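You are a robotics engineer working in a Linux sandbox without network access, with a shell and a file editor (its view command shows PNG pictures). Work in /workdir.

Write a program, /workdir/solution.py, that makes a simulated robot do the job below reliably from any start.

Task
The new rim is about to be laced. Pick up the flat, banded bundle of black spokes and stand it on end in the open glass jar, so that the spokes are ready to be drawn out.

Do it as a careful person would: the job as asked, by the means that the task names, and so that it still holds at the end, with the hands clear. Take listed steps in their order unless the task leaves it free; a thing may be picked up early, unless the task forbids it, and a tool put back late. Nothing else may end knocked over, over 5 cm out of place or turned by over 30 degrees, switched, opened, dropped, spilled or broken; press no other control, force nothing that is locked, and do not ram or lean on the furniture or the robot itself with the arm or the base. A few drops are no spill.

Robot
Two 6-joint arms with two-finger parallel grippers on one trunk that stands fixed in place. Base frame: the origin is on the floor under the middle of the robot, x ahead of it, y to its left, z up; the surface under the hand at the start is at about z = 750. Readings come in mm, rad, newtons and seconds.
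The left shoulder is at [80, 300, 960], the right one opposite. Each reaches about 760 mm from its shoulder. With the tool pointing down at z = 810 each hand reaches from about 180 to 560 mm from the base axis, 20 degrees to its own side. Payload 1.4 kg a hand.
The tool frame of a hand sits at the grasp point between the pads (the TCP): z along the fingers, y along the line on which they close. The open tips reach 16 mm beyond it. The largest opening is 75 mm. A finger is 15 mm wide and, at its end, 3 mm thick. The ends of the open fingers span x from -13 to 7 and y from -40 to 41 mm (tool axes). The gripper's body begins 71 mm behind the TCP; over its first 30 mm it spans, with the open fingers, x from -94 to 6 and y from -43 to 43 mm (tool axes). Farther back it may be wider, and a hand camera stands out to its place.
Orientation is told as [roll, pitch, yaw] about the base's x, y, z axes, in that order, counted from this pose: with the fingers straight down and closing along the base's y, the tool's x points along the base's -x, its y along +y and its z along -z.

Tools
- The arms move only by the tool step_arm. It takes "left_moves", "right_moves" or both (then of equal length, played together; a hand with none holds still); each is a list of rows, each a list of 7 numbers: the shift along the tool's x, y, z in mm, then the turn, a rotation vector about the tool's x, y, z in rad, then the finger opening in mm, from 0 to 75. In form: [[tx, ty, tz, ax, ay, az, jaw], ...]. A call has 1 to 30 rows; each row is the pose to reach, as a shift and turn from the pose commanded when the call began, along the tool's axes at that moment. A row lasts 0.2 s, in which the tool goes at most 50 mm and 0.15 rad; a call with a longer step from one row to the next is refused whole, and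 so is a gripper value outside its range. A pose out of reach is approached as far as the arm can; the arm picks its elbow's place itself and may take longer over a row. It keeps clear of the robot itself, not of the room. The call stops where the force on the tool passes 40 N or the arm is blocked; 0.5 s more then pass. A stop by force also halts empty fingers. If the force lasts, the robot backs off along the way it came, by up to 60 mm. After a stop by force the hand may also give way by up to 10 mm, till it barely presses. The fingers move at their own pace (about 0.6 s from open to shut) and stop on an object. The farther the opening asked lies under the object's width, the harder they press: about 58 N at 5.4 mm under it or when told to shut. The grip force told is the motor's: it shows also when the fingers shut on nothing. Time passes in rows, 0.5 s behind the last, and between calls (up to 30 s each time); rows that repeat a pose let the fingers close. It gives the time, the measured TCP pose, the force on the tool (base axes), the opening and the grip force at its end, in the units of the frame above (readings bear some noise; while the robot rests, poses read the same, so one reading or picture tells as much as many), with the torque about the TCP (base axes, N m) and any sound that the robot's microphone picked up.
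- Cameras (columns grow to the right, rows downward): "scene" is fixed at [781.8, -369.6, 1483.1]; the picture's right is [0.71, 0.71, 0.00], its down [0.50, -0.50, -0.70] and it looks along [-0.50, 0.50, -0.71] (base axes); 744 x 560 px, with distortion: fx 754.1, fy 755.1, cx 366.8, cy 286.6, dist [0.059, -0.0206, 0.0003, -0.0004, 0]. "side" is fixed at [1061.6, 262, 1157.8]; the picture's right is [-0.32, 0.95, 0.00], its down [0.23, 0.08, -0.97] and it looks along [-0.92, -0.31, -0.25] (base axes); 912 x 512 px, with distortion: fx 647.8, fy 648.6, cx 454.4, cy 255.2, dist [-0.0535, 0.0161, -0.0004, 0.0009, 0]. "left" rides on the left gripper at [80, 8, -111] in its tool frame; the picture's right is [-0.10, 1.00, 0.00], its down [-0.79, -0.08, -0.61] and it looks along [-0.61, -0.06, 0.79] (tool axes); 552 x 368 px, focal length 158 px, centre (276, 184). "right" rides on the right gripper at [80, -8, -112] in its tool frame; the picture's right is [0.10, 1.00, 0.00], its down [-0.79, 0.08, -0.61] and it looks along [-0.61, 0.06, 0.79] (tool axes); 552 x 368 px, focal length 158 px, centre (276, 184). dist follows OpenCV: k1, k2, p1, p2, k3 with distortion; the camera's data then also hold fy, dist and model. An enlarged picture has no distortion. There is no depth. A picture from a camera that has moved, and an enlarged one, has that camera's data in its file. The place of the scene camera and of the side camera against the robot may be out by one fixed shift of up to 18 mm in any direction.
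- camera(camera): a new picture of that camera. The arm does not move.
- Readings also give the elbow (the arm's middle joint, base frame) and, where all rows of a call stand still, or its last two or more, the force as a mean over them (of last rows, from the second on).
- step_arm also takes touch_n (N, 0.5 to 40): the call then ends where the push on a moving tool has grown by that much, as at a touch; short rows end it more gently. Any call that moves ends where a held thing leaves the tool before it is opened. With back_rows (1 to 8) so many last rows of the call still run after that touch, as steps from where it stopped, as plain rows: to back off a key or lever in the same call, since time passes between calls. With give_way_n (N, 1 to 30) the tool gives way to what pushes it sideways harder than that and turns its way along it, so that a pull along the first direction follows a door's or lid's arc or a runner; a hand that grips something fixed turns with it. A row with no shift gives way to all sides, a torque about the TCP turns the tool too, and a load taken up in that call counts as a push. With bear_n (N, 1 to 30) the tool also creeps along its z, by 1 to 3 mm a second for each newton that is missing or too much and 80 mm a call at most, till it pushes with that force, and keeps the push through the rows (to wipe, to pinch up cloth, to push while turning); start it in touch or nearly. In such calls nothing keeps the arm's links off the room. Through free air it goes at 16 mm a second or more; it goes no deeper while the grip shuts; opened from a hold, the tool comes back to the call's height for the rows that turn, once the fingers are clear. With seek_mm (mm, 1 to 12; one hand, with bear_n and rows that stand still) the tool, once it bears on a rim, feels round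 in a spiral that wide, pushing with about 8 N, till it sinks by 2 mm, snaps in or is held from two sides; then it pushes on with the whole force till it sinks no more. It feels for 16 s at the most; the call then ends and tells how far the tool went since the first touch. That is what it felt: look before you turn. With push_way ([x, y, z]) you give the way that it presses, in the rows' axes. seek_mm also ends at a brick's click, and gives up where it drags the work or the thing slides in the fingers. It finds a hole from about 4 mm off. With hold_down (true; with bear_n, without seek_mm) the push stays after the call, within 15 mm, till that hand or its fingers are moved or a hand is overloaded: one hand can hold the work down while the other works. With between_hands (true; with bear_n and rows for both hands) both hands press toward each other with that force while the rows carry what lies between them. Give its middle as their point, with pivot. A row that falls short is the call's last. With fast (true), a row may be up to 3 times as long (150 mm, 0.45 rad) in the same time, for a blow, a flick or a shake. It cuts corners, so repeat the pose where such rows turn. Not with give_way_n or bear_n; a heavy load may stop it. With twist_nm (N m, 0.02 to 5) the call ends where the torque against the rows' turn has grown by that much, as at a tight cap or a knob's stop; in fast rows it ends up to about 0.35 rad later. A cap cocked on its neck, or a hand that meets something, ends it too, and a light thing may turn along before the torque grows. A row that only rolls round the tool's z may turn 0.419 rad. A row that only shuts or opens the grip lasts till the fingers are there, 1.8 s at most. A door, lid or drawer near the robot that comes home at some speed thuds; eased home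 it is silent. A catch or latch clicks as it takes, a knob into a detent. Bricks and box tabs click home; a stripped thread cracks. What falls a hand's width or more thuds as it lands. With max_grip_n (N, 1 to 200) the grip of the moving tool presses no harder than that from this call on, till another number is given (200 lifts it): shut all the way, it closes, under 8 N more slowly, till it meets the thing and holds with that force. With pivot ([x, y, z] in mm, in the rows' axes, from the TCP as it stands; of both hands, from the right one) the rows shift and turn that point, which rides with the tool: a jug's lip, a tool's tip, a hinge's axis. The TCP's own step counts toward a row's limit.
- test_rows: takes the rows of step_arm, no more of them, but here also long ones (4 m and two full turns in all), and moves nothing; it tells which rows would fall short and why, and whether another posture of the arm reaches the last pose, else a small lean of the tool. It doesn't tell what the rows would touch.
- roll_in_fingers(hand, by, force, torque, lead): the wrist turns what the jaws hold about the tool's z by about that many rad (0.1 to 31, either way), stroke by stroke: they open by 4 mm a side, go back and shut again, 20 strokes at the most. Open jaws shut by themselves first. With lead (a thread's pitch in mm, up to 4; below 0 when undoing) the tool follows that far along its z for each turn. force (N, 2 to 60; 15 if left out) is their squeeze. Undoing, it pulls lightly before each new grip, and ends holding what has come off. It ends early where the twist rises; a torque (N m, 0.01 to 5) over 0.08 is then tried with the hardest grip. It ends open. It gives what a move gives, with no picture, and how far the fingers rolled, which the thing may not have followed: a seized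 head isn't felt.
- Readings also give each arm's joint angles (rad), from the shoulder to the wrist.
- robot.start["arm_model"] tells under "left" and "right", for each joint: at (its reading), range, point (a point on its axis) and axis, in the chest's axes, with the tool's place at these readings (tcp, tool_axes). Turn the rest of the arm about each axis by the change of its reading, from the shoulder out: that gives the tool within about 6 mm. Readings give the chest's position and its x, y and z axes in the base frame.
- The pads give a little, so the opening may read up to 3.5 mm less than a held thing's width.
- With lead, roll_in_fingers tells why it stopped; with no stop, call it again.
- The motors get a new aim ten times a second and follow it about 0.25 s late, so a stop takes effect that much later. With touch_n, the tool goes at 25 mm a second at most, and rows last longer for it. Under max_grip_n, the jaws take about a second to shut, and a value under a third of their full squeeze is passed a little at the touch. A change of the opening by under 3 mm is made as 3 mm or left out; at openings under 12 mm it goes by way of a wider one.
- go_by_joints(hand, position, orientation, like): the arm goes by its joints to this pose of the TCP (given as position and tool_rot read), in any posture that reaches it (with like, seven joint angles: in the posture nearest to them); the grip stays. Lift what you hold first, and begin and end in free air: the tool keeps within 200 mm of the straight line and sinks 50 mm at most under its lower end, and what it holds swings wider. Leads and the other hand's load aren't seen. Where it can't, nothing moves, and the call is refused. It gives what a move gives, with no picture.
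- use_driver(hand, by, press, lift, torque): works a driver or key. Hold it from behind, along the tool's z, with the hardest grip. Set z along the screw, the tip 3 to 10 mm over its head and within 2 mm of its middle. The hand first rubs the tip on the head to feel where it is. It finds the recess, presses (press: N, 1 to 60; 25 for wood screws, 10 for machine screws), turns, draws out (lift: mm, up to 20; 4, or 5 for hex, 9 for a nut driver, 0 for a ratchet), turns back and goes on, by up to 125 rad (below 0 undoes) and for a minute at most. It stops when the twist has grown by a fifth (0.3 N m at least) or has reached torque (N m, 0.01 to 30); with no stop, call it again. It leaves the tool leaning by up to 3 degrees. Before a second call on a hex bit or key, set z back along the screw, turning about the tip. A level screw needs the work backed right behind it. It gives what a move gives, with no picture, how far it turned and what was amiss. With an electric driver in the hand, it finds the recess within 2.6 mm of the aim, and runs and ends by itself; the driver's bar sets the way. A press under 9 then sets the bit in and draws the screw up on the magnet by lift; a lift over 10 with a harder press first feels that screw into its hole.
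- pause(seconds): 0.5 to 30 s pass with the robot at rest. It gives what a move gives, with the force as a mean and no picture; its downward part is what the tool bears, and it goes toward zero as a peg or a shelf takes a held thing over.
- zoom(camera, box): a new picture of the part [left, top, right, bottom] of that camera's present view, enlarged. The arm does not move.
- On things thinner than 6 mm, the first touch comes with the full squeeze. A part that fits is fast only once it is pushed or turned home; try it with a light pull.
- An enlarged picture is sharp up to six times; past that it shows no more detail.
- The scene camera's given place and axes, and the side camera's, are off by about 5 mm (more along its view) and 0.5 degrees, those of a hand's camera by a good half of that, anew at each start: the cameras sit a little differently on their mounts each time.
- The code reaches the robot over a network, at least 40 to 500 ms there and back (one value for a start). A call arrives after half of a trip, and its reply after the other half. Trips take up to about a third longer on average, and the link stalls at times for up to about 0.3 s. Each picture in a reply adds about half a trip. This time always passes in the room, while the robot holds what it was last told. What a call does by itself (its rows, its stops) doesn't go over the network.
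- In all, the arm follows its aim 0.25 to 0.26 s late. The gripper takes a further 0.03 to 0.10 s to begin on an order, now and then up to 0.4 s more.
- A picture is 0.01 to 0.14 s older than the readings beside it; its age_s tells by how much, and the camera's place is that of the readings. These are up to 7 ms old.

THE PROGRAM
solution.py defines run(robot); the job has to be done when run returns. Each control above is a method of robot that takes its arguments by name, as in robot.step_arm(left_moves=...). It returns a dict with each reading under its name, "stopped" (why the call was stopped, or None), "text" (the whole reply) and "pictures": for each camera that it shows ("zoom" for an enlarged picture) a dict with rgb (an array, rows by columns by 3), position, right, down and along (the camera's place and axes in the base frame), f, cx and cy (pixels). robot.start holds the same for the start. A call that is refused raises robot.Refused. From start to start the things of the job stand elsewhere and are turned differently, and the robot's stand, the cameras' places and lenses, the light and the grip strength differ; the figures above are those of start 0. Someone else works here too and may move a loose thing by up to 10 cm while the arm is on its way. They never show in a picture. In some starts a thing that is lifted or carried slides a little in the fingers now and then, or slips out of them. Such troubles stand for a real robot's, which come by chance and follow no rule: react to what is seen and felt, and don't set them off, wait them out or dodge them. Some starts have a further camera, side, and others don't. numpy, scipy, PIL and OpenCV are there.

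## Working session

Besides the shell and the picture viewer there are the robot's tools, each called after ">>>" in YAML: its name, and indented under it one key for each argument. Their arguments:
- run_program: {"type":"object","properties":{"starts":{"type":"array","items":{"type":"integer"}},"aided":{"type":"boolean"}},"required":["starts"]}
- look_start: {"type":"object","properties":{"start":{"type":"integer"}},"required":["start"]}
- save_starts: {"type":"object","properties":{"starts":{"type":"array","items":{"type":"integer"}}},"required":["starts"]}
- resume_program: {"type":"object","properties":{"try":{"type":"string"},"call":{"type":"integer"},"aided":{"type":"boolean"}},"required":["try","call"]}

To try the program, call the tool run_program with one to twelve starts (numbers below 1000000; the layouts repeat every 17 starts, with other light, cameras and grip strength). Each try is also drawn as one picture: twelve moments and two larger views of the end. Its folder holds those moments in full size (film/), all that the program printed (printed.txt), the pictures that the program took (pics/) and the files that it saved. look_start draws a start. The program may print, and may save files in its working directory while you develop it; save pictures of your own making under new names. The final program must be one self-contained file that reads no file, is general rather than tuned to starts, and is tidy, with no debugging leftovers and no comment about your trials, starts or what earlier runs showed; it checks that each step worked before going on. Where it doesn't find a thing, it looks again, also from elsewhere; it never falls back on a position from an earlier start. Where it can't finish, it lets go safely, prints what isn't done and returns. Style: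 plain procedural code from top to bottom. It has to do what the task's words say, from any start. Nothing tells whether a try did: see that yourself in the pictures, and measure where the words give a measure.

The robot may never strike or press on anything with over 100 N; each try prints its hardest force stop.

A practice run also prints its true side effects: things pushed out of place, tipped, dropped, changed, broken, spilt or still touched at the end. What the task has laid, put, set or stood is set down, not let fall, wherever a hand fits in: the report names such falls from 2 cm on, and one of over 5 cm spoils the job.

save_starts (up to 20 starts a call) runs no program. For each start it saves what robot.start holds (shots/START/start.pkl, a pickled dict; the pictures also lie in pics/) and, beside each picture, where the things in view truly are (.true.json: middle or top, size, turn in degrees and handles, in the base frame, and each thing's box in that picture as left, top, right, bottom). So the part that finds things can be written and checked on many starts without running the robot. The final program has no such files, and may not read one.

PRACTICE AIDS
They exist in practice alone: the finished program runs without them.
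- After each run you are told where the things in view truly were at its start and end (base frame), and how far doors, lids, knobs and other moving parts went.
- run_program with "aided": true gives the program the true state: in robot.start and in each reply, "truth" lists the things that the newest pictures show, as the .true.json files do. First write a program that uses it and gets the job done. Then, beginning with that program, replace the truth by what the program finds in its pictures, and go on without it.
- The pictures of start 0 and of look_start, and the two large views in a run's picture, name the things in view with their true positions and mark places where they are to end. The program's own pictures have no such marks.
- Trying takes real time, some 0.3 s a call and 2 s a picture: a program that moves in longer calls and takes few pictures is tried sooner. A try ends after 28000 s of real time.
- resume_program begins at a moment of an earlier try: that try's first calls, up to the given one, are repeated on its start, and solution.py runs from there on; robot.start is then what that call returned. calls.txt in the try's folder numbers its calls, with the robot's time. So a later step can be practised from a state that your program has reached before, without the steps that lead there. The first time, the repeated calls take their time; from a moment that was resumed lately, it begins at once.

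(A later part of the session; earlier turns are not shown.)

```bash
cd /workdir/dev; cat p_plan.py p_main.py
```

```text
# ---------------------------------------------------------------- choosing

def lying(position, yaw):
    """The pose of a bundle that lies level with its heads toward `yaw`."""
    return position, tool_axes(yaw, 0.0) @ TOOL_DOWN


def level(bundle):
    return lying(bundle[0], bearing(bundle[1][:, 0]))


def standing(foot, yaw, lean):
    """The pose of a bundle on end, heads up, whose top leans toward `yaw`."""
    axes = tool_axes(yaw, np.pi / 2 - lean) @ TOOL_DOWN
    return foot + HALF_LENGTH * axes[..., 0], axes


def grip_pose(spot, facing, tilt):
    """The tool's pose in the bundle's frame, with the fingertips on the table at its two edges."""
    axes = tool_axes(facing, tilt)
    return np.array([spot, 0.0, -HALF_THICKNESS]) - axes @ FINGERTIP, axes


def sighting_poses(grip):
    """A low and a high tool pose, in the bundle's frame, from which the camera sees the bands at a slant."""
    way = np.sign(grip[1][0, 0])
    lead = way * (grip[0] + grip[1] @ CAMERA - BANDS_MIDDLE)[0]
    return [shifted(grip, np.array([way * np.clip(wanted - lead, 0, 70), 0.0, rise]))
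            for wanted, rise in ((85, 50.0), (110, 105.0))]


def ease(hand, pose, jar):
    """From 1 up, the pose is well within reach and clear of the jar; from 0 down it is not possible."""
    joints = joints_for(hand, *pose)
    return np.minimum(joint_room(joints) / 0.2, (jar_gap(arm_balls(hand, joints), jar) - 5) / 25)


def grip_ease(hand, bundle, grip, jar):
    down, up, low_sight, high_sight = (ease(hand, compose(bundle, pose), jar)
                                       for pose in (grip, shifted(grip, 45 * UP), *sighting_poses(grip)))
    return np.min([down, up, np.maximum(low_sight, high_sight)], axis=0)


def overhead(hand, pose, jar):
    """The pose raised above the jar's top, and drawn in toward the shoulder as far as reach demands."""
    inward = -heading(bearing(pose[0] - BASE[hand]))
    high = np.r_[pose[0][:2], JAR_TOP + 45] + np.arange(0, 121, 15)[:, None] * inward
    eases = ease(hand, (high, np.broadcast_to(pose[1], (len(high), 3, 3))), jar)
    return high[eases.clip(None, 1).argmax()], pose[1]


def beside_jar(jar, yaw, side):
    """The held bundle's pose at which the hand's camera sees past it to the whole jar."""
    offset = -115 * heading(yaw) + 90 * side[..., None] * np.cross(UP, heading(yaw))
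    return standing(jar + (JAR_HEIGHT + 20) * UP + offset, yaw + 0.12 * side, 0.52)


def in_jar(jar, yaw, height):
    """The bundle's pose with its foot so high over the jar's floor; only low down it goes off the axis."""
    offset = np.interp(height, [0, 40, 100], [FOOT_OFFSET, FOOT_OFFSET - 6, 0.0])
    return standing(jar + (JAR_FLOOR + height) * UP + offset * heading(yaw), yaw, LEAN)


def choose_way_in(hand, grip, jar):
    """How easily the hand brings the bundle into the jar, with the best heading and side to look from."""
    turns, sides = (grid.ravel() for grid in np.meshgrid(np.linspace(-1.2, 1.2, 25), [-1, 1]))
    yaws = bearing(jar - BASE[hand]) + turns
    stations = beside_jar(jar, yaws, sides), in_jar(jar, yaws, OVER_MOUTH), in_jar(jar, yaws, 0.0)
    eases = np.min([joint_room(joints_for(hand, *compose(pose, grip))) / 0.2 for pose in stations], axis=0)
    nearer_side = sides * np.sin(yaws)
    best = np.argmax(eases.clip(None, 1.5) - 0.5 * abs(turns) + 0.1 * nearer_side)
    return eases[best], yaws[best], sides[best]


def end_grips(jar):
    """Each hand's grips at the banded end, with their worth and the ease of their way into the jar."""
    return [(hand, style, worth, choose_way_in(hand, grip_pose(*style), jar)[0])
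            for hand in HANDS for style, worth in END_GRIPS]


def end_grip_scores(bundle, jar, enough):
    return np.array([np.minimum(grip_ease(hand, bundle, grip_pose(*style), jar), min(way_in, enough)) + worth
                     for hand, style, worth, way_in in end_grips(jar)])


def free_places(bundle, jar, clutter, count):
    """Poses near by at which to lay the bundle, best first, so that its banded end can be taken next."""
    steps = np.arange(-140, 141, 20.0)
    x, y, spin = (grid.ravel() for grid in np.meshgrid(steps, steps, np.arange(-3, 3.1, 0.25)))
    places = lying(bundle[0] + np.c_[x, y, 0 * x], bearing(bundle[1][:, 0]) + spin)
    spine = places[0][:, None] + np.linspace(-66, 66, 12)[:, None] * places[1][:, None, :, 0]
    gap = length((spine - jar)[..., :2]).min(axis=1) - JAR_RADIUS - HALF_WIDTH
    cells = np.rint((spine - bundle[0]) / 4).astype(int) + len(clutter) // 2
    cluttered = sum(cv2.dilate(clutter, cv2.getStructuringElement(cv2.MORPH_ELLIPSE, (size, size))) / 2
                    for size in (11, 19))[cells[..., 0], cells[..., 1]].max(axis=1)
    worth = (np.minimum(end_grip_scores(places, jar, 1.6).max(axis=0) / 1.6, gap / 50)
             - cluttered - 0.0015 * np.hypot(x, y) - 0.04 * abs(spin))
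    best = np.argsort(-worth)[:count]
    return (places[0][best], places[1][best]), worth[best]


def choose_place(hand, grip, jar, places, worth, enough=1.0):
    """The best of the places that the hand reaches with this grip, and its score."""
    there = np.min([ease(hand, compose(places, shifted(grip, rise * UP)), jar) for rise in (0, 45)], axis=0)
    scores = np.minimum(there.clip(None, enough), worth + 0.4) + 0.3 * (worth - 1)
    return scores.max(), (places[0][scores.argmax()], places[1][scores.argmax()])


def choose_plan(bundle, jar, clutter, failures):
    """A score, a hand, a style of grip and whether that grip takes the bundle straight to the jar.

    Where no hand can take the banded end as it lies, the grip is one to lay it down better first.
    """
    def doubt(hand, style):
        return 0.25 * sum(hand == other and style[1] == facing and abs(style[0] - spot) < 15
                          for other, (spot, facing, _) in failures)

    best = max((score - doubt(hand, style), hand, style, True)
               for score, (hand, style, _, _) in zip(end_grip_scores(bundle, jar, 1.0), end_grips(jar)))
    if best[0] > 0.6:
        return best
    places, worth = free_places(bundle, jar, clutter, 600)
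    for hand, style in itertools.product(HANDS, TURNING_GRIPS):
        grip, (spot, _, tilt) = grip_pose(*style), style
        here = min(grip_ease(hand, bundle, grip, jar), 1.0)
        if here - 0.2 > best[0]:
            score = choose_place(hand, grip, jar, places, worth, here)[0]
            best = max(best, (score - 0.3 * abs(tilt) - 0.002 * abs(spot) - doubt(hand, style), hand, style, False))
    return best


# ---------------------------------------------------------------- looking

def measure_bundle(rig, hand, guess, spreads, picture=None):
    picture = picture or shoot(rig, hand)
    close_up = enlarge(rig, hand, picture, box_corners(guess, (95, 40, 10)))
    agreement, pose = fit_bundle(close_up, guess, spreads)
    return pose if agreement > 0.55 else None


def measure_held(rig, hand, picture, held):
    """The bundle's pose in the tool's frame, also if it has slid or swung between the pads; or None."""
    tool = read_pose(rig, hand)
    close_up = enlarge(rig, hand, picture, box_corners(compose(tool, held), (95, 40, 15)))
    fits = []
    for swing, slide in itertools.product((0.0, -0.17, 0.17, -0.35, 0.35), (0.0, -10.0, 10.0)):
        spin = turn([0.0, swing, 0.0])
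        moved = compose((FINGERTIP - spin @ FINGERTIP, spin), shifted(held, slide * held[1][:, 0]))
        fits.append(fit_bundle(close_up, compose(tool, moved), IN_FINGERS))
        if fits[-1][0] > 0.8:
            break
    agreement, pose = max(fits, key=lambda fit: fit[0])
    return compose(inverse(tool), pose) if agreement > 0.55 else None


def jar_close_up(rig, camera, picture, jar):
    return enlarge(rig, camera, picture, box_corners((jar + 70 * UP, np.eye(3)), (60, 60, 75)))


def spot_jar(rig, camera, picture, middle, reach):
    """How well the best match for the jar within reach of `middle` fits, and its pose."""
    rises, spreads = ((0,), JAR_LEVEL) if camera == "scene" else ((-12, 0, 12), JAR_FREE)
    guess = find_jar(picture, middle, reach, rises)
    return fit_jar(jar_close_up(rig, camera, picture, guess[0]), guess, spreads)


def jar_moved(rig):
    """Tells whether the scene camera shows the jar at a new place, and notes that place."""
    score, (jar, _) = spot_jar(rig, "scene", shoot(rig, "scene"), rig["jar"] * [1, 1, 0] + TABLE * UP, 130)
    last = rig["jar in scene"]
    if score < 0.5 or (last is not None and length(jar - last) < 12):
        return False
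    rig["jar in scene"] = jar
    if last is not None:
        rig["jar"] = jar
    return last is not None


def stands(rig, camera, picture, jar):
    return standing_match(jar_close_up(rig, camera, picture, jar[0] + 20 * UP), jar) > 0.6


def survey(rig):
    """Looks for the jar and the bundle by the scene camera, then as far as needed by the hands' cameras.

    Gives whether the bundle stands in the jar, and else its pose and the clutter round it, if it is seen.
    """
    jar_score, bundle_score, bundle, clutter = 0.45, 0.6, None, None
    for camera, swing in (("scene", 0), ("right", 0.6), ("left", -0.6), ("right", 0.1), ("left", -0.1)):
        for hand in HANDS:
            park(rig, hand)
        if camera in HANDS:
            lookout = BASE[camera] + 330 * heading(swing) + 40 * UP, tool_axes(swing, 0.45)
            travel_to(rig, camera, lookout, floor=JAR_TOP)
        picture = shoot(rig, camera)
        score, jar = spot_jar(rig, camera, picture, WORK_MIDDLE, WORK_REACH)
        if camera == "scene":
            rig["jar in scene"] = jar[0] if score > 0.5 else None
        if score > jar_score:
            jar_score, rig["jar"] = score, jar[0]
        if score > 0.45 and rig["carried"] and stands(rig, camera, picture, jar):
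            return True, None, None
        score, pose = find_bundle(picture, WORK_MIDDLE + HALF_THICKNESS * UP, WORK_REACH)
        if score > bundle_score:
            bundle_score, bundle, clutter = score, pose, clutter_map(picture, pose)
        if jar_score > 0.6 and bundle_score > 0.72:
            break
    return False, bundle, clutter


def look_from_above(rig, hand, grip, expected):
    """Hovers over the bundle. Gives its pose as this hand sees it and notes the jar's, or gives None."""
    pose = overhead(hand, compose(expected, sighting_poses(grip)[0]), rig["jar"])
    if not park(rig, other_hand(hand)) or not travel_to(rig, hand, pose, floor=JAR_TOP) or jar_moved(rig):
        return None
    picture = shoot(rig, hand)
    score, guess = find_bundle(picture, np.r_[expected[0][:2], TABLE + HALF_THICKNESS], 60)
    bundle = measure_bundle(rig, hand, guess, LYING_FREE, picture) if score > 0.5 else None
    if bundle is not None:
        jar = rig["jar"] + bundle[0] - expected[0]
        score, seen = spot_jar(rig, hand, picture, jar, 120)
        rig["jar"] = seen[0] if score > 0.55 else jar
    return bundle


# ---------------------------------------------------------------- the job

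def approach(rig, bundle, clutter, failures):
    """Chooses a grip and hovers for it; chooses anew if the closer look shows that it no longer suits."""
    for _ in range(3):
        _, hand, style, direct = choose_plan(level(bundle), rig["jar"], clutter, failures)
        grip = grip_pose(*style)
        planned = grip_ease(hand, level(bundle), grip, rig["jar"])
        bundle = look_from_above(rig, hand, grip, bundle)
        if bundle is None or grip_ease(hand, level(bundle), grip, rig["jar"]) > np.clip(planned - 0.2, 0, 0.5):
            return hand, style, direct, bundle
    return hand, style, direct, None


def pick_up(rig, hand, grip, bundle):
    """Takes the bundle off the table. Gives its pose where it lay, or None."""
    sight = max((compose(level(bundle), pose) for pose in sighting_poses(grip)),
                key=lambda pose: min(ease(hand, pose, rig["jar"]), 0.7))
    bundle = measure_bundle(rig, hand, bundle, LYING_FREE) if travel_to(rig, hand, sight) else None
    if bundle is None or not travel_to(rig, hand, shifted(compose(bundle, grip), 40 * UP)):
        return None
    nudge(rig, hand, shifted(compose(bundle, grip), 22 * UP))
    bundle = measure_bundle(rig, hand, bundle, LYING_LEVEL)
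    if bundle is None or not touch_down(rig, hand, compose(bundle, grip)):
        return None
    set_jaw(rig, hand, 0.0)
    if holds(rig, hand):
        rig["carried"] = True
        go_straight(rig, hand, shifted(read_pose(rig, hand), 50 * UP), step=8)
    return bundle if holds(rig, hand) else None


def lay_down(rig, hand, grip, bundle, clutter):
    """Sets the held bundle down on bare table near where it lay, with its banded end in easy reach."""
    for _ in range(3):
        jar_moved(rig)
        _, place = choose_place(hand, grip, rig["jar"], *free_places(bundle, rig["jar"], clutter, None))
        pose = compose((place[0], levelling(bundle[1][:, 2]).T @ place[1]), grip)
        arrived = travel_to(rig, hand, shifted(pose, 45 * UP), inverse(grip))
        if not holds(rig, hand):
            return
        if arrived and (not jar_moved(rig) or ease(hand, pose, rig["jar"]) > 1):
            break
        travel_to(rig, hand, overhead(hand, rig["aim"][hand], rig["jar"]), inverse(grip))
    touch_down(rig, hand, pose)


def pose_for_jar(rig, hand, held, jar, yaw, height):
    """The tool's pose for the bundle at that height in the jar; a tilt seen in the jar is the wrist's error."""
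    tool, upright = read_pose(rig, hand)[0], levelling(jar[1][:, 2])
    position, axes = compose(in_jar(tool + upright @ (jar[0] - tool), yaw, height), inverse(held))
    return position, upright.T @ axes


def carry_to_jar(rig, hand, held):
    """Brings the bundle over the jar's mouth. Gives its pose in the hand, the jar's pose and the heading."""
    travel_to(rig, hand, overhead(hand, rig["aim"][hand], rig["jar"]), held)
    for attempt in range(4):
        reach, yaw, side = choose_way_in(hand, inverse(held), rig["jar"])
        pose = compose(beside_jar(rig["jar"], yaw, side * (-1) ** (attempt // 2)), inverse(held))
        if reach < 0 or not holds(rig, hand):
            return None
        if not travel_to(rig, hand, pose, held, JAR_TOP) or jar_moved(rig):
            continue
        picture = shoot(rig, hand)
        seen = measure_held(rig, hand, picture, held)
        if seen is None:
            continue
        held = seen
        score, jar = spot_jar(rig, hand, picture, rig["jar"], 120)
        if score < 0.45:
            continue
        off, rig["jar"] = length(jar[0] - rig["jar"]), jar[0]
        sag = rig["aim"][hand][0][2] - read_pose(rig, hand)[0][2]
        pose = pose_for_jar(rig, hand, held, jar, yaw, OVER_MOUTH + max(sag, 0))
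        if off < 50 and travel_to(rig, hand, pose, held) and not jar_moved(rig):
            return held, jar, yaw
    return None


def stand_in_jar(rig, hand, held, jar, yaw):
    """Lowers the bundle to the jar's floor and lets it lean on the rim. Tells whether it is seen to stand."""
    held = measure_held(rig, hand, shoot(rig, hand), held) or held
    for height in (115.0, 85.0, 60.0, 42.0):
        if not nudge(rig, hand, pose_for_jar(rig, hand, held, jar, yaw, height), step=8):
            return False
    picture = shoot(rig, hand)
    held = measure_held(rig, hand, picture, held) or held
    rim = enlarge(rig, hand, picture, box_corners((jar[0] + 95 * UP, np.eye(3)), (48, 48, 15)))
    score, seen = fit_jar(rim, jar, JAR_KNOWN)
    jar = seen if score > 0.1 else jar
    for height in (30.0, 19.0, 10.0, 4.0, -1.0):
        if not nudge(rig, hand, pose_for_jar(rig, hand, held, jar, yaw, height), step=4):
            return False
    set_jaw(rig, hand, OPEN)
    position, axes = read_pose(rig, hand)
    go_straight(rig, hand, (position - 30 * axes[:, 2] + 60 * UP, rig["aim"][hand][1]))
    return stands(rig, hand, shoot(rig, hand), jar)


def clear_hand(rig, hand):
    """Opens the fingers and raises the hand above the jar's top."""
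    set_jaw(rig, hand, OPEN)
    now = read_pose(rig, hand)
    if now[0][2] < TABLE + 55:
        go_straight(rig, hand, shifted(now, 50 * UP))
    if now[0][2] < JAR_TOP + 30:
        travel_to(rig, hand, overhead(hand, rig["aim"][hand], rig["jar"]))


def run(robot):
    rig = {"robot": robot, "reading": robot.start, "jaw": dict.fromkeys(HANDS, OPEN),
           "jar": None, "jar in scene": None, "carried": False}
    rig["aim"] = {hand: read_pose(rig, hand) for hand in HANDS}
    failures, done = [], False
    for _ in range(ATTEMPTS):
        done, bundle, clutter = survey(rig)
        if done or bundle is None or rig["jar"] is None:
            break
        hand, style, direct, bundle = approach(rig, bundle, clutter, failures)
        grip = grip_pose(*style)
        bundle = bundle and pick_up(rig, hand, grip, bundle)
        failures = failures + [(hand, style)] if bundle is None else []
        if bundle is not None and direct:
            over_jar = carry_to_jar(rig, hand, inverse(grip))
            done = over_jar is not None and stand_in_jar(rig, hand, *over_jar)
        if bundle is not None and holds(rig, hand):
            lay_down(rig, hand, grip, bundle, clutter)
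        clear_hand(rig, hand)
        if done:
            break
    for hand in HANDS:
        park(rig, hand)
    print("The bundle stands in the jar." if done else "Not done: the bundle was not seen to stand in the jar.")
```

```bash
cd /workdir/dev; cat p_vision.py; cat mk.sh t_log.py sum.sh
```

```text
# ---------------------------------------------------------------- seeing

def project(picture, points):
    """Pixel places of points; those behind the camera land far outside the picture."""
    offset = points - picture["position"]
    depth = np.maximum(offset @ picture["along"], 1e-3)
    x = np.clip(offset @ picture["right"] / depth, -5, 5)
    y = np.clip(offset @ picture["down"] / depth, -5, 5)
    if picture.get("dist") is not None:
        k1, k2, p1, p2, k3 = picture["dist"][:5]
        r2 = np.minimum(x * x + y * y, 1.5)
        gain = 1 + r2 * (k1 + r2 * (k2 + r2 * k3))
        x, y = (x * gain + 2 * p1 * x * y + p2 * (r2 + 2 * x * x),
                y * gain + 2 * p2 * x * y + p1 * (r2 + 2 * y * y))
    return np.stack([picture["cx"] + picture["f"] * x,
                     picture["cy"] + picture.get("fy", picture["f"]) * y], axis=-1)


def in_view(picture, pixels, border=2.0):
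    height, width = picture["rgb"].shape[:2]
    return ((pixels > border) & (pixels < np.array([width, height]) - 1 - border)).all(axis=-1)


def pixels_per_mm(picture, point):
    return picture["f"] / max((point - picture["position"]) @ picture["along"], 50.0)


def sample(image, pixels):
    """The image's values at the pixel places, zero outside it."""
    flat = pixels.reshape(-1, 2).astype(np.float32)
    grid = np.resize(flat, (len(flat) // 1024 + 1, 1024, 2))
    values = cv2.remap(image, grid, None, cv2.INTER_LINEAR).reshape(-1, *image.shape[2:])
    return values[:len(flat)].reshape(pixels.shape[:-1] + image.shape[2:])


def tone(picture, blur):
    """Log brightness, weighted so that the wood stands out from the spokes."""
    rgb = cv2.GaussianBlur(picture["rgb"].astype(np.float32), (0, 0), blur)
    return np.log((rgb[..., 0] - 0.6 * rgb[..., 2]).clip(0) + 12)


def shoot(rig, camera):
    return rig["robot"].camera(camera=camera)["pictures"][camera]


def enlarge(rig, camera, picture, points):
    """A new, enlarged picture round the points; `picture` is a plain one from the same place."""
    size = np.array(picture["rgb"].shape[1::-1], float)
    pixels = np.clip(project(picture, points), 0, size)
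    low, high = pixels.min(axis=0), pixels.max(axis=0)
    half = np.clip(((high - low) / size).max(), 0.2, 0.95) * size / 2
    middle = np.clip((low + high) / 2, half, size - half)
    box = [int(value) for value in (*(middle - half), *(middle + half))]
    return rig["robot"].zoom(camera=camera, box=box)["pictures"]["zoom"]


def box_corners(pose, half_sizes):
    signs = np.array([[x, y, z] for x in (-1, 1) for y in (-1, 1) for z in (-1, 1)])
    return pose[0] + (signs * half_sizes) @ pose[1].T


def bundle_pattern(along, across):
    """The bundle's brightness against the table: bands 1, spokes -1."""
    body = (abs(along) < HALF_LENGTH) & (abs(across) < HALF_WIDTH)
    banded = sum((along > start) & (along < end) for start, end in BANDS)
    return (body * (2.0 * banded - 1)).astype(np.float32)


def find_bundle(picture, middle, reach):
    """The best match for the bundle lying level at the height of `middle`, within reach of it."""
    step = 2.0
    along, across = np.meshgrid(np.arange(-86, 87, step), np.arange(-30, 31, step))
    template = cv2.GaussianBlur(bundle_pattern(along, across), (0, 0), 0.8)
    half = int((reach + 90) / step)
    x, y = np.meshgrid(*[np.arange(-half, half + 1) * step] * 2)
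    image = tone(picture, max(0.5, pixels_per_mm(picture, middle)))
    grain = np.random.default_rng(0).normal(0, 0.05, x.shape).astype(np.float32)
    top = sample(image - np.median(image), project(picture, middle + np.stack([x, y, 0 * x], axis=-1)))
    best = (-1.0, None)
    for degrees in range(0, 360, 4):
        spin = cv2.getRotationMatrix2D((half, half), degrees, 1)
        match = cv2.matchTemplate(cv2.warpAffine(top, spin, top.shape) + grain, template,
                                  cv2.TM_CCOEFF_NORMED)
        _, score, _, corner = cv2.minMaxLoc(match)
        if score > best[0]:
            centre = np.array(corner) + (np.array(template.shape[::-1]) - 1) / 2
            place = (cv2.invertAffineTransform(spin) @ np.r_[centre, 1] - half) * step
            best = score, (middle + np.r_[place, 0], turn(np.radians(degrees) * UP))
    return best


def bundle_edges():
    """Short pieces of the bundle's edges: middles, normals toward the brighter side, weights."""
    pieces = [[x, side * SPOKES_HALF_WIDTH, 1, 0, side, 0, 1]
              for side in (-1, 1) for x in np.arange(-61, 18, 6)]
    (first, second), (third, fourth) = BANDS
    for y in np.arange(-4, 5) * SPOKE_PITCH:
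        pieces += [[x, y, z, way, 0, 0, weight] for x, z, way, weight in (
            (-HALF_LENGTH, 1, -1, 0.2), (first, 2, 1, 0.7), (second, 2, -1, 1),
            (third, 2, 1, 0.7), (fourth, 2, -1, 0.2), (HALF_LENGTH, 1, 1, 0.2))]
    pieces = np.array(pieces, float)
    return pieces[:, :3], pieces[:, 3:6], pieces[:, 6]


def fit_bundle(picture, guess, spreads):
    """Fits the bundle's pose to its edges. Gives the share of edges in view that agree, and the pose."""
    points, normals, weights = bundle_edges()
    tangents = np.cross(UP, normals)
    scale = pixels_per_mm(picture, guess[0])
    image = tone(picture, max(0.6, 0.2 * scale))
    spreads = np.array(spreads)
    offsets = np.arange(-9, 13.6, 0.15)
    strips = (points[:, None, None] + offsets[:, None, None] * normals[:, None, None]
              + np.linspace(-0.45, 0.45, 10)[:, None] * SPOKE_PITCH * tangents[:, None, None])

    def posed(change):
        spin = turn(change[3:])
        return compose(guess, (change[:3] + BANDS_MIDDLE - spin @ BANDS_MIDDLE, spin))

    def pixels_of(change, local):
        position, axes = posed(change)
        return project(picture, position + local @ axes.T)

    change = np.zeros(6)
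    for reach in (8, 6, 4, 2.5, 1.5, 1.0):
        pixels = pixels_of(change, strips)
        steps = ndimage.gaussian_filter1d(sample(image, pixels).mean(axis=-1), 4, order=1) * 10
        beyond = np.roll(ndimage.maximum_filter1d(abs(steps), 21), -24, axis=1)
        strength = np.where(abs(offsets) < reach, np.minimum(steps, 0.3 + 0.2 * steps) - beyond, -9)
        best = strength.argmax(axis=1)
        visible = in_view(picture, pixels[:, abs(offsets) < reach + 3]).all(axis=(1, 2))
        seen = visible & (strength.max(axis=1) > 0.03) & (abs(offsets[best]) < reach - 0.15)
        if seen.sum() < 20:
            return 0.0, guess
        height = steps[np.arange(len(steps)), best, None]
        peaks = (steps - 0.7 * height).clip(1e-9) * (abs(offsets - offsets[best, None]) < 0.8)
        found = points + (peaks @ offsets / peaks.sum(axis=1))[:, None] * normals
        targets = pixels_of(change, found)
        across = (pixels_of(change, found + tangents) - targets) @ [[0, 1], [-1, 0]]
        across /= length(across)[:, None] + 1e-9
        noise = max(0.1 * reach * scale, 0.25)

        def misfit(trial):
            errors = dot(pixels_of(trial, points) - targets, across) * weights * seen / noise
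            return np.r_[errors, 0.5 * trial / spreads]

        change = least_squares(misfit, change, loss="soft_l1", x_scale=spreads, max_nfev=30).x
    agree = seen & (abs(misfit(change)[:-6]) < 4)
    return agree.sum() / max(visible.sum(), 60), posed(change)


def edge_field(picture, blur):
    """The edges' strength, up to one, and their doubled direction as a vector at each pixel."""
    image = cv2.GaussianBlur(np.log(picture["rgb"].astype(np.float32) + 25), (0, 0), blur)
    dx, dy = cv2.Sobel(image, -1, 1, 0), cv2.Sobel(image, -1, 0, 1)
    tensor = np.dstack([dot(dy, dy) - dot(dx, dx), -2 * dot(dx, dy), dot(dx, dx) + dot(dy, dy)])
    noise = 3 * np.median(tensor[..., 2]) + 1e-6
    tensor = cv2.GaussianBlur(tensor, (0, 0), 1.2 * blur)
    return tensor[..., :2] / (tensor[..., 2:] + noise)


def jar_match(picture, field, jars, strict=True):
    """How well edges run along the rings of a jar at each of these poses, up to one.

    The strict match holds crossing edges against it and gives nothing for edges that all run one way.
    """
    out = heading(np.linspace(0, 2 * np.pi, 36, endpoint=False))
    back = np.swapaxes(jars[1], -1, -2)
    points = jars[0][:, None] + np.vstack([radius * out + height * UP for radius, height, _ in JAR_RINGS]) @ back
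    tangents = np.tile(np.cross(UP, out), (len(JAR_RINGS), 1)) @ back
    weights = np.repeat([weight for _, _, weight in JAR_RINGS], len(out))
    weights /= weights.sum()
    pixels = project(picture, points)
    edges = sample(field, pixels)
    rings = heading(2 * bearing(project(picture, points + tangents) - pixels))[..., :2]
    if strict:
        return dot(edges, rings) @ weights - dot(weights @ edges, weights @ rings)
    return dot(edges, rings).clip(0) @ weights


def find_jar(picture, middle, reach, rises):
    """The best match for the pose of the upright jar, with its foot within reach of `middle`."""
    field = edge_field(picture, max(1.0, 1.3 * pixels_per_mm(picture, middle + JAR_HEIGHT * UP)))
    steps = np.arange(-reach, reach + 1, 4.0)
    feet = middle + np.stack(np.meshgrid(steps, steps, rises), axis=-1).reshape(-1, 3)
    scores = np.concatenate([jar_match(picture, field, (part, np.eye(3)))
                             for part in np.array_split(feet, len(feet) // 2000 + 1)])
    return feet[scores.argmax()], np.eye(3)


def fit_jar(picture, guess, spreads):
    """Fits the jar's place and tilt by evolving a pool of trials. Gives the match and the pose."""
    mouth = guess[0] + JAR_HEIGHT * guess[1][:, 2]
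    rng = np.random.default_rng(0)
    pool = rng.normal(0, 1, (400, 5))

    def posed(trials):
        changes = trials * spreads
        axes = turn(np.c_[changes[:, 3:], np.zeros(len(trials))]) @ guess[1]
        return mouth + changes[:, :3] - JAR_HEIGHT * axes[..., 2], axes

    def worth(trials):
        return jar_match(picture, field, posed(trials), strict=False) - 0.002 * dot(trials, trials)

    for blur in (1.0, 0.6, 0.3):
        field = edge_field(picture, max(0.7, blur * pixels_per_mm(picture, mouth)))
        scores = worth(pool)
        for _ in range(14):
            leaders = pool[rng.choice(np.argsort(-scores)[:40], len(pool))]
            trials = leaders + rng.uniform(0.1, 0.7, (len(pool), 1)) * (pool - rng.permutation(pool))
            trial_scores = worth(trials)
            better = trial_scores > scores
            pool[better], scores[better] = trials[better], trial_scores[better]
    feet, axes = posed(pool[[scores.argmax()]])
    return jar_match(picture, field, (feet, axes))[0], (feet[0], axes[0])


def standing_match(picture, jar):
    """How well the bands show on a bundle that stands in the jar and leans on its rim."""
    yaws, offsets, rises = (grid.ravel() for grid in np.meshgrid(
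        np.radians(np.arange(0, 360, 6)), np.arange(-42, 28, 3), np.arange(-6, 7, 2)))
    leans = np.arctan2(RIM_OFFSET - offsets, JAR_HEIGHT - JAR_FLOOR)
    feet = offsets[:, None] * heading(yaws) + (JAR_FLOOR + rises)[:, None] * UP
    positions, axes = compose(jar, standing(feet, yaws, leans))
    along, across = (grid.ravel() for grid in np.meshgrid(np.arange(5, 72, 2.0), np.arange(-12, 13, 6.0)))
    points = positions[:, None] + np.c_[along, across, 0 * along] @ np.swapaxes(axes, 1, 2)
    values = sample(tone(picture, max(0.6, 0.7 * pixels_per_mm(picture, jar[0]))), project(picture, points))
    pattern = bundle_pattern(along, across)
    pattern = (pattern - pattern.mean()) / pattern.std()
    return np.max(values @ pattern / len(pattern) / np.hypot(values.std(axis=1), 0.08))


def clutter_map(picture, bundle):
    """The table round the bundle in cells of 4 mm: 0 where bare, 0.3 out of view, else 2."""
    x, y = np.meshgrid(*[np.arange(-65, 66) * 4.0] * 2, indexing="ij")
    offsets = np.stack([x, y, 0 * x], axis=-1)
    pixels = project(picture, bundle[0] + offsets)
    image = cv2.GaussianBlur(picture["rgb"].astype(np.float32), (0, 0), 2 * pixels_per_mm(picture, bundle[0]))
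    contrast = ndimage.morphological_gradient(np.log(sample(image, pixels) + 25), (3, 3, 1)).max(axis=-1)
    shown = ndimage.binary_erosion(in_view(picture, pixels), iterations=3)
    contrast *= shown & (abs(offsets @ bundle[1]) > np.add([HALF_LENGTH, HALF_WIDTH, 0], 14)).any(axis=-1)
    edges = ndimage.binary_propagation(contrast > 0.4, np.ones((3, 3)), contrast > 0.14)
    regions = ndimage.label(shown & ~ndimage.binary_dilation(edges))[0]
    return np.where(shown, 2.0 * (regions != regions[65, 65]), 0.3)
cd /workdir/dev
cat p_head.py p_motion.py p_vision.py p_plan.py p_main.py > core.py
if [ "$1" = final ]; then cp core.py ../solution.py; else cat core.py t_log.py > ../solution.py; fi
python3 -c "import ast;ast.parse(open('/workdir/solution.py').read())"; python3 -m pyflakes core.py 2>/dev/null


# ======== development logging
import pickle as _pk
np.set_printoptions(precision=0, suppress=True, linewidth=200)
_LOG=[]; _ST={'truth':None,'rig':None}; _OUT=[]
def _say(*a):
    _OUT.append(' '.join(str(x) for x in a))
def _tr(name):
    for o in _ST['truth'] or []:
        if o['name']==name: return o
class _Proxy:
    def __init__(s,r): s.r=r; s.start=r.start; s.Refused=r.Refused
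    def __getattr__(s,n):
        f=getattr(s.r,n)
        def g(**k):
            x=f(**k)
            if n in('camera','zoom'):
                _ST['truth']=[o for o in x.get('truth',[]) if o['name'] in('bundle of spokes','glass jar')]; _ST['cam']=k['camera']
                _LOG.append({'k':n,'cam':k['camera'],'pic':list(x['pictures'].values())[0],'truth':_ST['truth'],'tool':{h:read_pose(_ST['rig'],h) for h in HANDS}})
            if x.get('stopped') or 'out of reach' in x['text']: _say('   STOP',x.get('stopped'),x['text'][:200].replace('\n',' '))
            if 'heard' in x['text'] or 'sound' in x['text']: _say('   SOUND',[l for l in x['text'].split('\n') if 'heard' in l or 'sound' in l])
            return x
        return g
def _wrap(name,fmt):
    f=globals()[name]
    def g(*a,**k):
        r=f(*a,**k)
        if name.startswith(('fit_','find_','standing_')): _LOG.append({'k':name,'args':a,'res':r,'cam':_ST.get('cam'),'truth':_ST['truth'],'tool':{h:read_pose(_ST['rig'],h) for h in HANDS}})
        t=fmt(a,r)
        if t: _say(name,t)
        return r
    globals()[name]=g
def _fb(a,r):
    o=_tr('bundle of spokes'); d=compose(inverse(a[1]),r[1])
    t=f"{_ST['cam']} q{r[0]:.2f} at{r[1][0]} d{d[0]} {np.degrees(turn_vector(d[1]))}"
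    if o: t+=f" err{r[1][0]-o['centre']} tilt {o.get('tilt')}"
    return t
def _fj(a,r):
    o=_tr('glass jar'); t=f"{_ST['cam']} q{r[0]:.2f} at{r[1][0]} d{r[1][0]-a[1][0]} tilt{np.degrees(turn_vector(r[1][1]))[:2]}"
    if o: t+=f" err{r[1][0]-np.r_[o['centre'][:2],TABLE]}"
    return t
def _rel():
    b,j=_tr('bundle of spokes'),_tr('glass jar')
    if not(b and j): return ''
    t,y=np.radians([b['tilt'],b['yaw']]); foot=np.array(b['centre'])-74*(np.cos(t)*heading(y)+np.sin(t)*UP)-np.r_[j['centre'][:2],754]
    A=lying(0,_ST['pj'][4] if 'pj' in _ST else y)[1]; f=A.T@foot; l=np.degrees(A.T@(np.cos(t)*heading(y)))
    return ' TRUE foot %.1f %.1f %.1f lean %.1f %.1f rim %.1f'%(*f,*l[:2],f[0]+(99-f[2])*np.radians(l[0]))+f" jartilt {j['tilt']}"
def _st(a,r):
    rig,h=a[:2]; R=rig['reading']; P,A=read_pose(rig,h)
    return f"{r} t{R['clock']:.0f} at{P} lag{P-rig['aim'][h][0]} F{np.array(R[h+'_contact_force'])} gap {R[h+'_finger_gap']}"
def _pl(a,r): return f"{r[0]:.2f} {r[1]} {np.array(r[2])*[1,57.3,57.3]} direct {r[3]} at{a[0][0]} yaw {np.degrees(bearing(a[0][1][:,0])):.0f}"
_wrap('fit_bundle',_fb); _wrap('fit_jar',_fj); _wrap('find_bundle',lambda a,r:f"{r[0]:.2f} {r[1][0]}")
_wrap('touch_down',_st); _wrap('choose_plan',_pl); _wrap('travel_to',lambda a,r:'' if r else 'FAILED')
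_wrap('choose_place',lambda a,r:'' if len(a)>5 else f"{r[0]:.2f} {r[1][0]} {np.degrees(bearing(r[1][1][:,0])):.0f}")
_wrap('standing_match',lambda a,r:f"{_ST['cam']} {r:.2f}"+_rel())
_wrap('jar_moved',lambda a,r:'MOVED' if r else '')
_pj=pose_for_jar
def pose_for_jar(rig,hand,held,jar,yaw,height):
    _ST['pj']=(rig,hand,held,jar,yaw)
    if height==30: _say('inside',_bel(),_rel())
    elif height<61: _say('  to',height,_bel())
    if height in (19,4) and 'truth' in rig['robot'].start:
        pic=shoot(rig,hand); rim=enlarge(rig,hand,pic,box_corners((jar[0]+85*UP,np.eye(3)),(54,54,22)))
        q,j2=fit_jar(rim,jar,(3,3,2,.01,.01)); _ST['pj']=(rig,hand,held,j2,yaw); _LOG[-1]['held']=held
        _say('trial %.2f'%q,_bel(),_rel()); _ST['pj']=(rig,hand,held,jar,yaw)
    return _pj(rig,hand,held,jar,yaw,height)
def _bel():
    rig,hand,held,jar,yaw=_ST['pj']; p,a=compose(inverse(jar),compose(read_pose(rig,hand),held)); A=lying(0,yaw)[1]
    f=A.T@(p-74*a[:,0]-4*UP); l=np.degrees(A.T@a[:,0])
    return 'BELIEF foot %.1f %.1f %.1f lean %.1f %.1f rim %.1f'%(*f,*l[:2],f[0]+(99-f[2])*np.radians(l[0]))
_sj=set_jaw
def set_jaw(rig,hand,opening,**k):
    if opening>0 and holds(rig,hand) and read_pose(rig,hand)[0][2]>850 and 'truth' in rig['robot'].start: shoot(rig,hand); _say('release',_bel(),_rel())
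    return _sj(rig,hand,opening,**k)
_wrap('set_jaw',_st)
_sv=survey
def survey(rig,*a):
    _ST['rig']=rig; return _sv(rig,*a)
_run=run
def run(robot):
    try: _run(_Proxy(robot))
    finally:
        open('log.txt','w').write('\n'.join(_OUT)+'\n')
        _pk.dump(_LOG,open('log.pkl','wb'))
cd /workdir/runs
for d in $@; do for f in ${d}_*/log.txt; do echo "== $f"; grep -E 'choose_plan|inside|trial|release|standing_match (left|right)|MOVED|FAILED|STOP|SOUND|touch_down False|^fit_bundle.* q0.[0-5]' $f | cut -c1-170; done; done
```

```bash
cd /workdir/dev; sh sum.sh 016; ls /workdir/runs | tail -8; cat /workdir/runs/016_*26*/log.txt
```

```text
== 016_start26/log.txt
choose_plan 1.00 right [ 52.   0. -11.] direct True at[ 431. -125.  752.] yaw 120
inside BELIEF foot 9.2 1.4 35.0 lean 6.3 -0.5 rim 16.2  TRUE foot 11.2 1.9 34.3 lean 5.0 -0.1 rim 16.8 jartilt 0
trial 0.43 BELIEF foot 12.3 -0.7 30.5 lean 5.6 0.3 rim 19.0  TRUE foot 13.0 -1.2 28.3 lean 5.0 0.3 rim 19.1 jartilt 0
trial 0.28 BELIEF foot 18.0 -1.5 10.8 lean 6.7 0.5 rim 28.3  TRUE foot 20.7 -1.1 11.2 lean 4.0 0.3 rim 26.8 jartilt 0
release BELIEF foot 18.4 -0.8 2.2 lean 5.5 0.3 rim 27.7  TRUE foot 22.9 -2.2 0.2 lean 3.9 0.8 rim 29.7 jartilt 0
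standing_match right 0.91 TRUE foot 23.8 -3.0 0.2 lean 4.0 -0.1 rim 30.7 jartilt 0
== 016_start28/log.txt
choose_plan 0.93 right [  0. 180.  10.] direct False at[466. -87. 752.] yaw -160
choose_plan 1.00 right [ 52.   0. -11.] direct True at[469. -86. 752.] yaw 124
inside BELIEF foot 15.4 2.1 33.0 lean 5.0 1.5 rim 21.1  TRUE foot 14.1 1.9 32.3 lean 4.9 1.1 rim 19.7 jartilt 0
trial 0.26 BELIEF foot 17.4 -3.2 35.2 lean 5.6 0.3 rim 23.6  TRUE foot 15.4 -2.6 34.3 lean 5.0 0.4 rim 21.0 jartilt 0
trial 0.04 BELIEF foot 14.9 -8.1 5.2 lean 7.5 1.5 rim 27.1  TRUE foot 13.7 -0.2 7.4 lean 6.0 -0.4 rim 23.3 jartilt 0
release BELIEF foot 19.3 0.7 1.4 lean 5.4 -0.0 rim 28.5  TRUE foot 19.5 -0.4 1.3 lean 5.0 -0.4 rim 28.0 jartilt 0
standing_match right 0.89 TRUE foot 18.4 -0.1 0.7 lean 8.0 -0.1 rim 32.0 jartilt 0
== 016_start29/log.txt
choose_plan 0.81 right [-55.   0.  10.] direct False at[ 548. -126.  752.] yaw 56
choose_plan 1.00 right [ 52.   0. -11.] direct True at[ 517. -164.  752.] yaw 112
inside BELIEF foot 12.8 2.3 38.1 lean 5.4 0.5 rim 18.5  TRUE foot 12.9 3.6 37.3 lean 5.0 -0.0 rim 18.3 jartilt 0
trial 0.18 BELIEF foot 12.2 -4.2 35.3 lean 4.7 0.6 rim 17.5  TRUE foot 14.1 -0.5 32.3 lean 5.0 -0.2 rim 19.9 jartilt 0
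trial 0.09 BELIEF foot 18.9 1.9 15.8 lean 2.9 -1.0 rim 23.1  TRUE foot 17.1 1.1 11.4 lean 6.0 -0.5 rim 26.3 jartilt 0
release BELIEF foot 16.5 0.6 2.0 lean 5.9 -0.0 rim 26.5  TRUE foot 17.0 -0.4 0.4 lean 6.0 -0.5 rim 27.3 jartilt 0
standing_match right 0.91 TRUE foot 15.5 -0.3 1.1 lean 9.9 -0.2 rim 32.5 jartilt 0
== 016_start31/log.txt
choose_plan 0.83 right [-55.   0.   0.] direct False at[445. -67. 752.] yaw 32
choose_plan 1.00 left [ 52.   0. -11.] direct True at[431.  28. 752.] yaw 76
inside BELIEF foot 16.3 -4.8 48.3 lean 5.5 1.7 rim 21.2  TRUE foot 18.5 -4.4 47.2 lean 3.6 1.7 rim 21.8 jartilt 0
trial 0.29 BELIEF foot 12.8 -0.0 29.4 lean 6.2 0.2 rim 20.3  TRUE foot 13.5 -0.0 29.3 lean 4.9 0.7 rim 19.5 jartilt 0
trial 0.12 BELIEF foot 14.1 5.2 11.4 lean 4.2 -0.5 rim 20.4  TRUE foot 15.0 2.0 9.3 lean 5.0 0.4 rim 22.8 jartilt 0
release BELIEF foot 17.9 0.6 1.1 lean 5.7 -0.1 rim 27.7  TRUE foot 19.1 3.5 0.2 lean 4.0 0.1 rim 26.0 jartilt 0
standing_match left 0.92 TRUE foot 14.7 2.1 0.1 lean 9.9 1.2 rim 31.7 jartilt 0
== 016_start33/log.txt
choose_plan 0.84 right [-55. 180.  10.] direct False at[471. -81. 752.] yaw -96
choose_plan 1.00 right [ 52.   0. -11.] direct True at[475. -73. 752.] yaw -68
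inside BELIEF foot 0.6 -1.6 29.9 lean 7.5 1.4 rim 9.6  TRUE foot 1.2 -1.1 29.6 lean 6.8 1.5 rim 9.4 jartilt 0
trial 0.30 BELIEF foot 9.8 -0.5 29.2 lean 6.5 0.8 rim 17.7  TRUE foot 13.5 0.8 28.3 lean 5.0 0.7 rim 19.7 jartilt 0
trial 0.21 BELIEF foot 18.3 2.4 11.3 lean 5.2 0.2 rim 26.2  TRUE foot 17.9 4.2 10.3 lean 5.0 -0.0 rim 25.6 jartilt 0
release BELIEF foot 19.0 -0.2 1.4 lean 5.6 -0.3 rim 28.6  TRUE foot 21.5 5.0 1.3 lean 5.0 -0.2 rim 30.0 jartilt 0
standing_match right 0.93 TRUE foot 20.8 5.1 0.3 lean 5.0 0.2 rim 29.4 jartilt 0
015_start23
015_start24
015_start25
016_start26
016_start28
016_start29
016_start31
016_start33
fit_jar scene q0.82 at[517.  45. 750.] d[1. 1. 0.] tilt[0. 0.] err[-12.   1.   0.]
find_bundle 0.91 [ 431. -125.  752.]
choose_plan 1.00 right [ 52.   0. -11.] direct True at[ 431. -125.  752.] yaw 120
fit_jar scene q0.82 at[517.  45. 750.] d[-2. -2.  0.] tilt[0. 0.] err[-12.   1.   0.]
find_bundle 0.89 [ 450. -110.  752.]
fit_bundle right q0.89 at[ 449. -109.  751.] d[ 1.  1. -1.] [-3.  2. -1.] err[ 4. 14. -1.] tilt 0
fit_jar right q0.76 at[535.  59. 759.] d[ 5.  6. -3.] tilt[ 1. -3.] err[ 6. 15.  9.]
fit_bundle right q0.93 at[ 444. -110.  749.] d[ 1.  5. -2.] [ 0. -1.  0.] err[-1. 13. -3.] tilt 0
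fit_bundle right q0.89 at[ 441. -110.  750.] d[2. 3. 1.] [ 0.  0. -0.] err[-4. 13. -2.] tilt 0
touch_down True t39 at[414. -63. 769.] lag[ 5.  0. 23.] F[-4. -4. 10.] gap 56.0
set_jaw True t42 at[414. -62. 769.] lag[ 5.  1. 23.] F[-4. -3. 10.] gap 37.4
fit_jar scene q0.82 at[517.  45. 750.] d[-0.  0.  0.] tilt[-0.  0.] err[-12.   1.   0.]
fit_bundle right q0.92 at[428.  94. 928.] d[  0.   0. -20.] [  1. -11.  -0.] err[-0. 17. 12.] tilt 66
fit_jar right q0.72 at[535.  69. 762.] d[4. 6. 3.] tilt[ 4. -2.] err[ 6. 25. 12.]
fit_jar scene q0.76 at[517.  45. 750.] d[-0. -1.  0.] tilt[0. 0.] err[-12.   1.   0.]
fit_bundle right q0.93 at[530.  60. 962.] d[-1. -1.  1.] [-0.  0.  0.] err[ 2. 11. 16.] tilt 82
  to 60.0 BELIEF foot 4.7 0.1 98.6 lean 4.6 0.1 rim 4.7
  to 42.0 BELIEF foot 5.3 -2.2 61.1 lean 5.6 0.1 rim 9.0
fit_bundle right q0.92 at[542.  68. 879.] d[ 0.  1. -0.] [ 0. -0.  0.] err[ 0. 12. 17.] tilt 85
fit_jar right q0.42 at[535.  64. 765.] d[-1. -5.  4.] tilt[ 3. -3.] err[ 6. 20. 15.]
inside BELIEF foot 9.2 1.4 35.0 lean 6.3 -0.5 rim 16.2  TRUE foot 11.2 1.9 34.3 lean 5.0 -0.1 rim 16.8 jartilt 0
  to 19.0 BELIEF foot 11.5 1.4 29.9 lean 6.1 -0.3 rim 18.8
fit_jar right q0.43 at[532.  65. 765.] d[-2.  1. -0.] tilt[ 3. -2.] err[ 3. 21. 15.]
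trial 0.43 BELIEF foot 12.3 -0.7 30.5 lean 5.6 0.3 rim 19.0  TRUE foot 13.0 -1.2 28.3 lean 5.0 0.3 rim 19.1 jartilt 0
  to 10.0 BELIEF foot 13.8 0.5 18.2 lean 6.1 -0.2 rim 22.4
  to 4.0 BELIEF foot 16.4 0.2 12.6 lean 5.8 -0.2 rim 25.2
fit_jar right q0.28 at[532.  64. 767.] d[-2.  1.  1.] tilt[ 4. -3.] err[ 3. 20. 17.]
trial 0.28 BELIEF foot 18.0 -1.5 10.8 lean 6.7 0.5 rim 28.3  TRUE foot 20.7 -1.1 11.2 lean 4.0 0.3 rim 26.8 jartilt 0
  to -1.0 BELIEF foot 17.3 -0.5 5.2 lean 5.8 0.4 rim 26.8
release BELIEF foot 18.4 -0.8 2.2 lean 5.5 0.3 rim 27.7  TRUE foot 22.9 -2.2 0.2 lean 3.9 0.8 rim 29.7 jartilt 0
set_jaw True t100 at[538.  63. 909.] lag[-1. -1.  2.] F[-1. -1.  1.] gap 55.6
standing_match right 0.91 TRUE foot 23.8 -3.0 0.2 lean 4.0 -0.1 rim 30.7 jartilt 0
set_jaw True t108 at[517.  47. 976.] lag[ 2.  1. -5.] F[ 4.  3. -1.] gap 55.6
```

```bash
cd /workdir/dev; cat e8.py e11.py common.py; python3 e8.py 0 17
```

```text
from core import *
from common import load
import time,sys
np.set_printoptions(precision=0,suppress=True,linewidth=200)
for i in range(int(sys.argv[1]),int(sys.argv[2])):
    s,t=load(i); T={}
    for c in t: T.update(t[c])
    b=T['bundle of spokes']; jar=np.r_[T['glass jar']['centre'][:2],TABLE]
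    B=lying(np.array(b['centre']),np.radians(b['yaw']))
    cl=clutter_map(s['pictures']['scene'],find_bundle(s['pictures']['scene'],B[0],40)[1])
    t0=time.time()
    sc,h,st,direct=choose_plan(B,jar,cl,[]); g=grip_pose(*st)
    line=f"{i:2d} {b['centre'][:2]} {b['yaw']:5.0f} {jar[:2]} {sc:.2f} {h} {np.array(st)*[1,57.3,57.3]} ease {grip_ease(h,B,g,jar):.2f}"
    if not direct:
        q,pl=choose_place(h,g,jar,*free_places(B,jar,cl,None))
        line+=f" -> {q:.2f} {pl[0][:2]} {np.degrees(bearing(pl[1][:,0])):.0f} then {end_grip_scores(pl,jar,5).max():.2f}"
    print(line,f'{time.time()-t0:.1f}s')
from core import *
rng=np.random.default_rng(1)
np.set_printoptions(precision=0,suppress=True,linewidth=200)
n=0; res=[]
while n<150:
    c=np.array([rng.uniform(340,600),rng.uniform(-200,100),752]); yaw=rng.uniform(-np.pi,np.pi); jar=np.array([rng.uniform(420,660),rng.uniform(-30,200),750])
    B=lying(c,np.float64(yaw)); sp=c+np.linspace(-75,75,31)[:,None]*B[1][:,0]
    gap=length((sp-jar)[:,:2]).min()-69
    if gap<10: continue
    n+=1
    sc,h,g,pl=choose_plan(B,jar,lambda p:(p[0][:,0]<min(B[0][0],400))*1.)
    e=grip_ease(h,B,g,jar); then=end_grip_scores(pl,jar,5)[1].max() if pl is not None else np.nan
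    if e<.5 or then<1: print(c[:2],round(np.degrees(yaw)),jar[:2],'gap',round(gap),'score %.2f ease %.2f then %.2f'%(sc,e,then),h)
import pickle,json,glob,cv2
import numpy as np
def load(i):
    s=pickle.load(open(f'/workdir/shots/{i}/start.pkl','rb'))
    t={c:{o['name']:o for o in json.load(open(f'/workdir/shots/{i}/pics/000_{c}.true.json'))['things']} for c in s['pictures']}
    return s,t
def project(p,P):
    P=np.asarray(P,float)-p['position']
    z=P@p['along']; x=P@p['right']/z; y=P@p['down']/z
    if 'dist' in p:
        k1,k2,p1,p2,k3=p['dist']; r2=x*x+y*y; g=1+r2*(k1+r2*(k2+r2*k3))
        x,y=x*g+2*p1*x*y+p2*(r2+2*x*x),y*g+p1*(r2+2*y*y)+2*p2*x*y
    return np.stack([p['cx']+p['f']*x,p['cy']+p.get('fy',p['f'])*y],-1)
def corners(o):
    a=np.radians(o['yaw']); u=np.array([np.cos(a),np.sin(a),0]); v=np.array([-u[1],u[0],0]); w=np.array([0,0,1.])
    s=np.array(o['size'])/2
    return np.array([np.array(o['centre'])+i*s[0]*u+j*s[1]*v+k*s[2]*w for i in(-1,1) for j in(-1,1) for k in (-1,1)])
 0 [442.0, 21.0]    80 [537.   8.] 0.27 left [ 52.   0. -11.] ease 0.27 1.6s
 1 [515.0, -112.0]   -55 [475. 109.] 0.88 right [-55.   0.   0.] ease 1.48 -> 0.99 [ 495. -112.] -69 then 1.64 2.3s
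 2 [455.0, -70.0]   119 [600.  50.] 1.00 right [ 52.   0. -11.] ease 1.90 0.0s
 3 [348.0, -106.0]   -99 [421.  85.] 0.89 right [-28. 180.  10.] ease 1.39 -> 0.99 [ 348. -106.] -70 then 2.48 1.2s
 4 [502.0, -139.0]    81 [550. 100.] 0.87 right [-55.   0.   0.] ease 2.45 -> 0.98 [ 482. -159.] 110 then 1.99 2.1s
 5 [418.0, -110.0]    89 [600. 100.] 1.00 right [ 52.   0. -11.] ease 1.48 0.1s
 6 [455.0, -132.0]  -175 [550.  50.] 0.83 right [-55. 180.  10.] ease 1.80 -> 0.99 [ 455. -132.] 128 then 2.18 2.3s
 7 [460.0, -37.0]  -117 [537. 199.] 0.81 right [-28. 180.  20.] ease 2.59 -> 0.98 [460.   3.] -146 then 1.63 2.9s
 8 [414.0, 17.0]   112 [573.  92.] 0.88 right [-55.   0.   0.] ease 2.20 -> 0.99 [414.  17.] 141 then 1.63 2.9s
 9 [445.0, -123.0]   120 [529.  44.] 1.00 right [ 52.   0. -11.] ease 1.59 0.0s
10 [547.0, -9.0]    -5 [530. 130.] 0.12 left [-28.   0.  20.] ease 0.62 -> 0.28 [407. 111.] -77 then 1.05 1.2s
11 [459.0, -83.0]  -163 [607.  -6.] 0.93 right [  0. 180.  10.] ease 1.11 -> 0.98 [459. -83.] -77 then 2.04 1.2s
12 [550.0, -127.0]    55 [470. 165.] 0.81 right [-55.   0.  10.] ease 1.99 -> 0.97 [ 510. -147.] 112 then 1.67 2.4s
13 [403.0, -68.0]    43 [550. 100.] 0.88 right [-55.   0.   0.] ease 3.39 -> 0.98 [403. -68.] 115 then 2.09 2.7s
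14 [453.0, -64.0]    32 [650. 100.] 0.84 right [-55.   0.   0.] ease 2.78 -> 0.95 [433.  36.] 75 then 1.61 2.6s
15 [530.0, -50.0]    70 [650.  50.] 0.78 right [-28.   0.  20.] ease 1.90 -> 0.94 [430.  50.] 70 then 1.80 1.8s
16 [476.0, -77.0]   -96 [481. 170.] 0.89 right [-28. 180.  10.] ease 1.55 -> 1.00 [476. -77.] -82 then 1.61 1.2s
```

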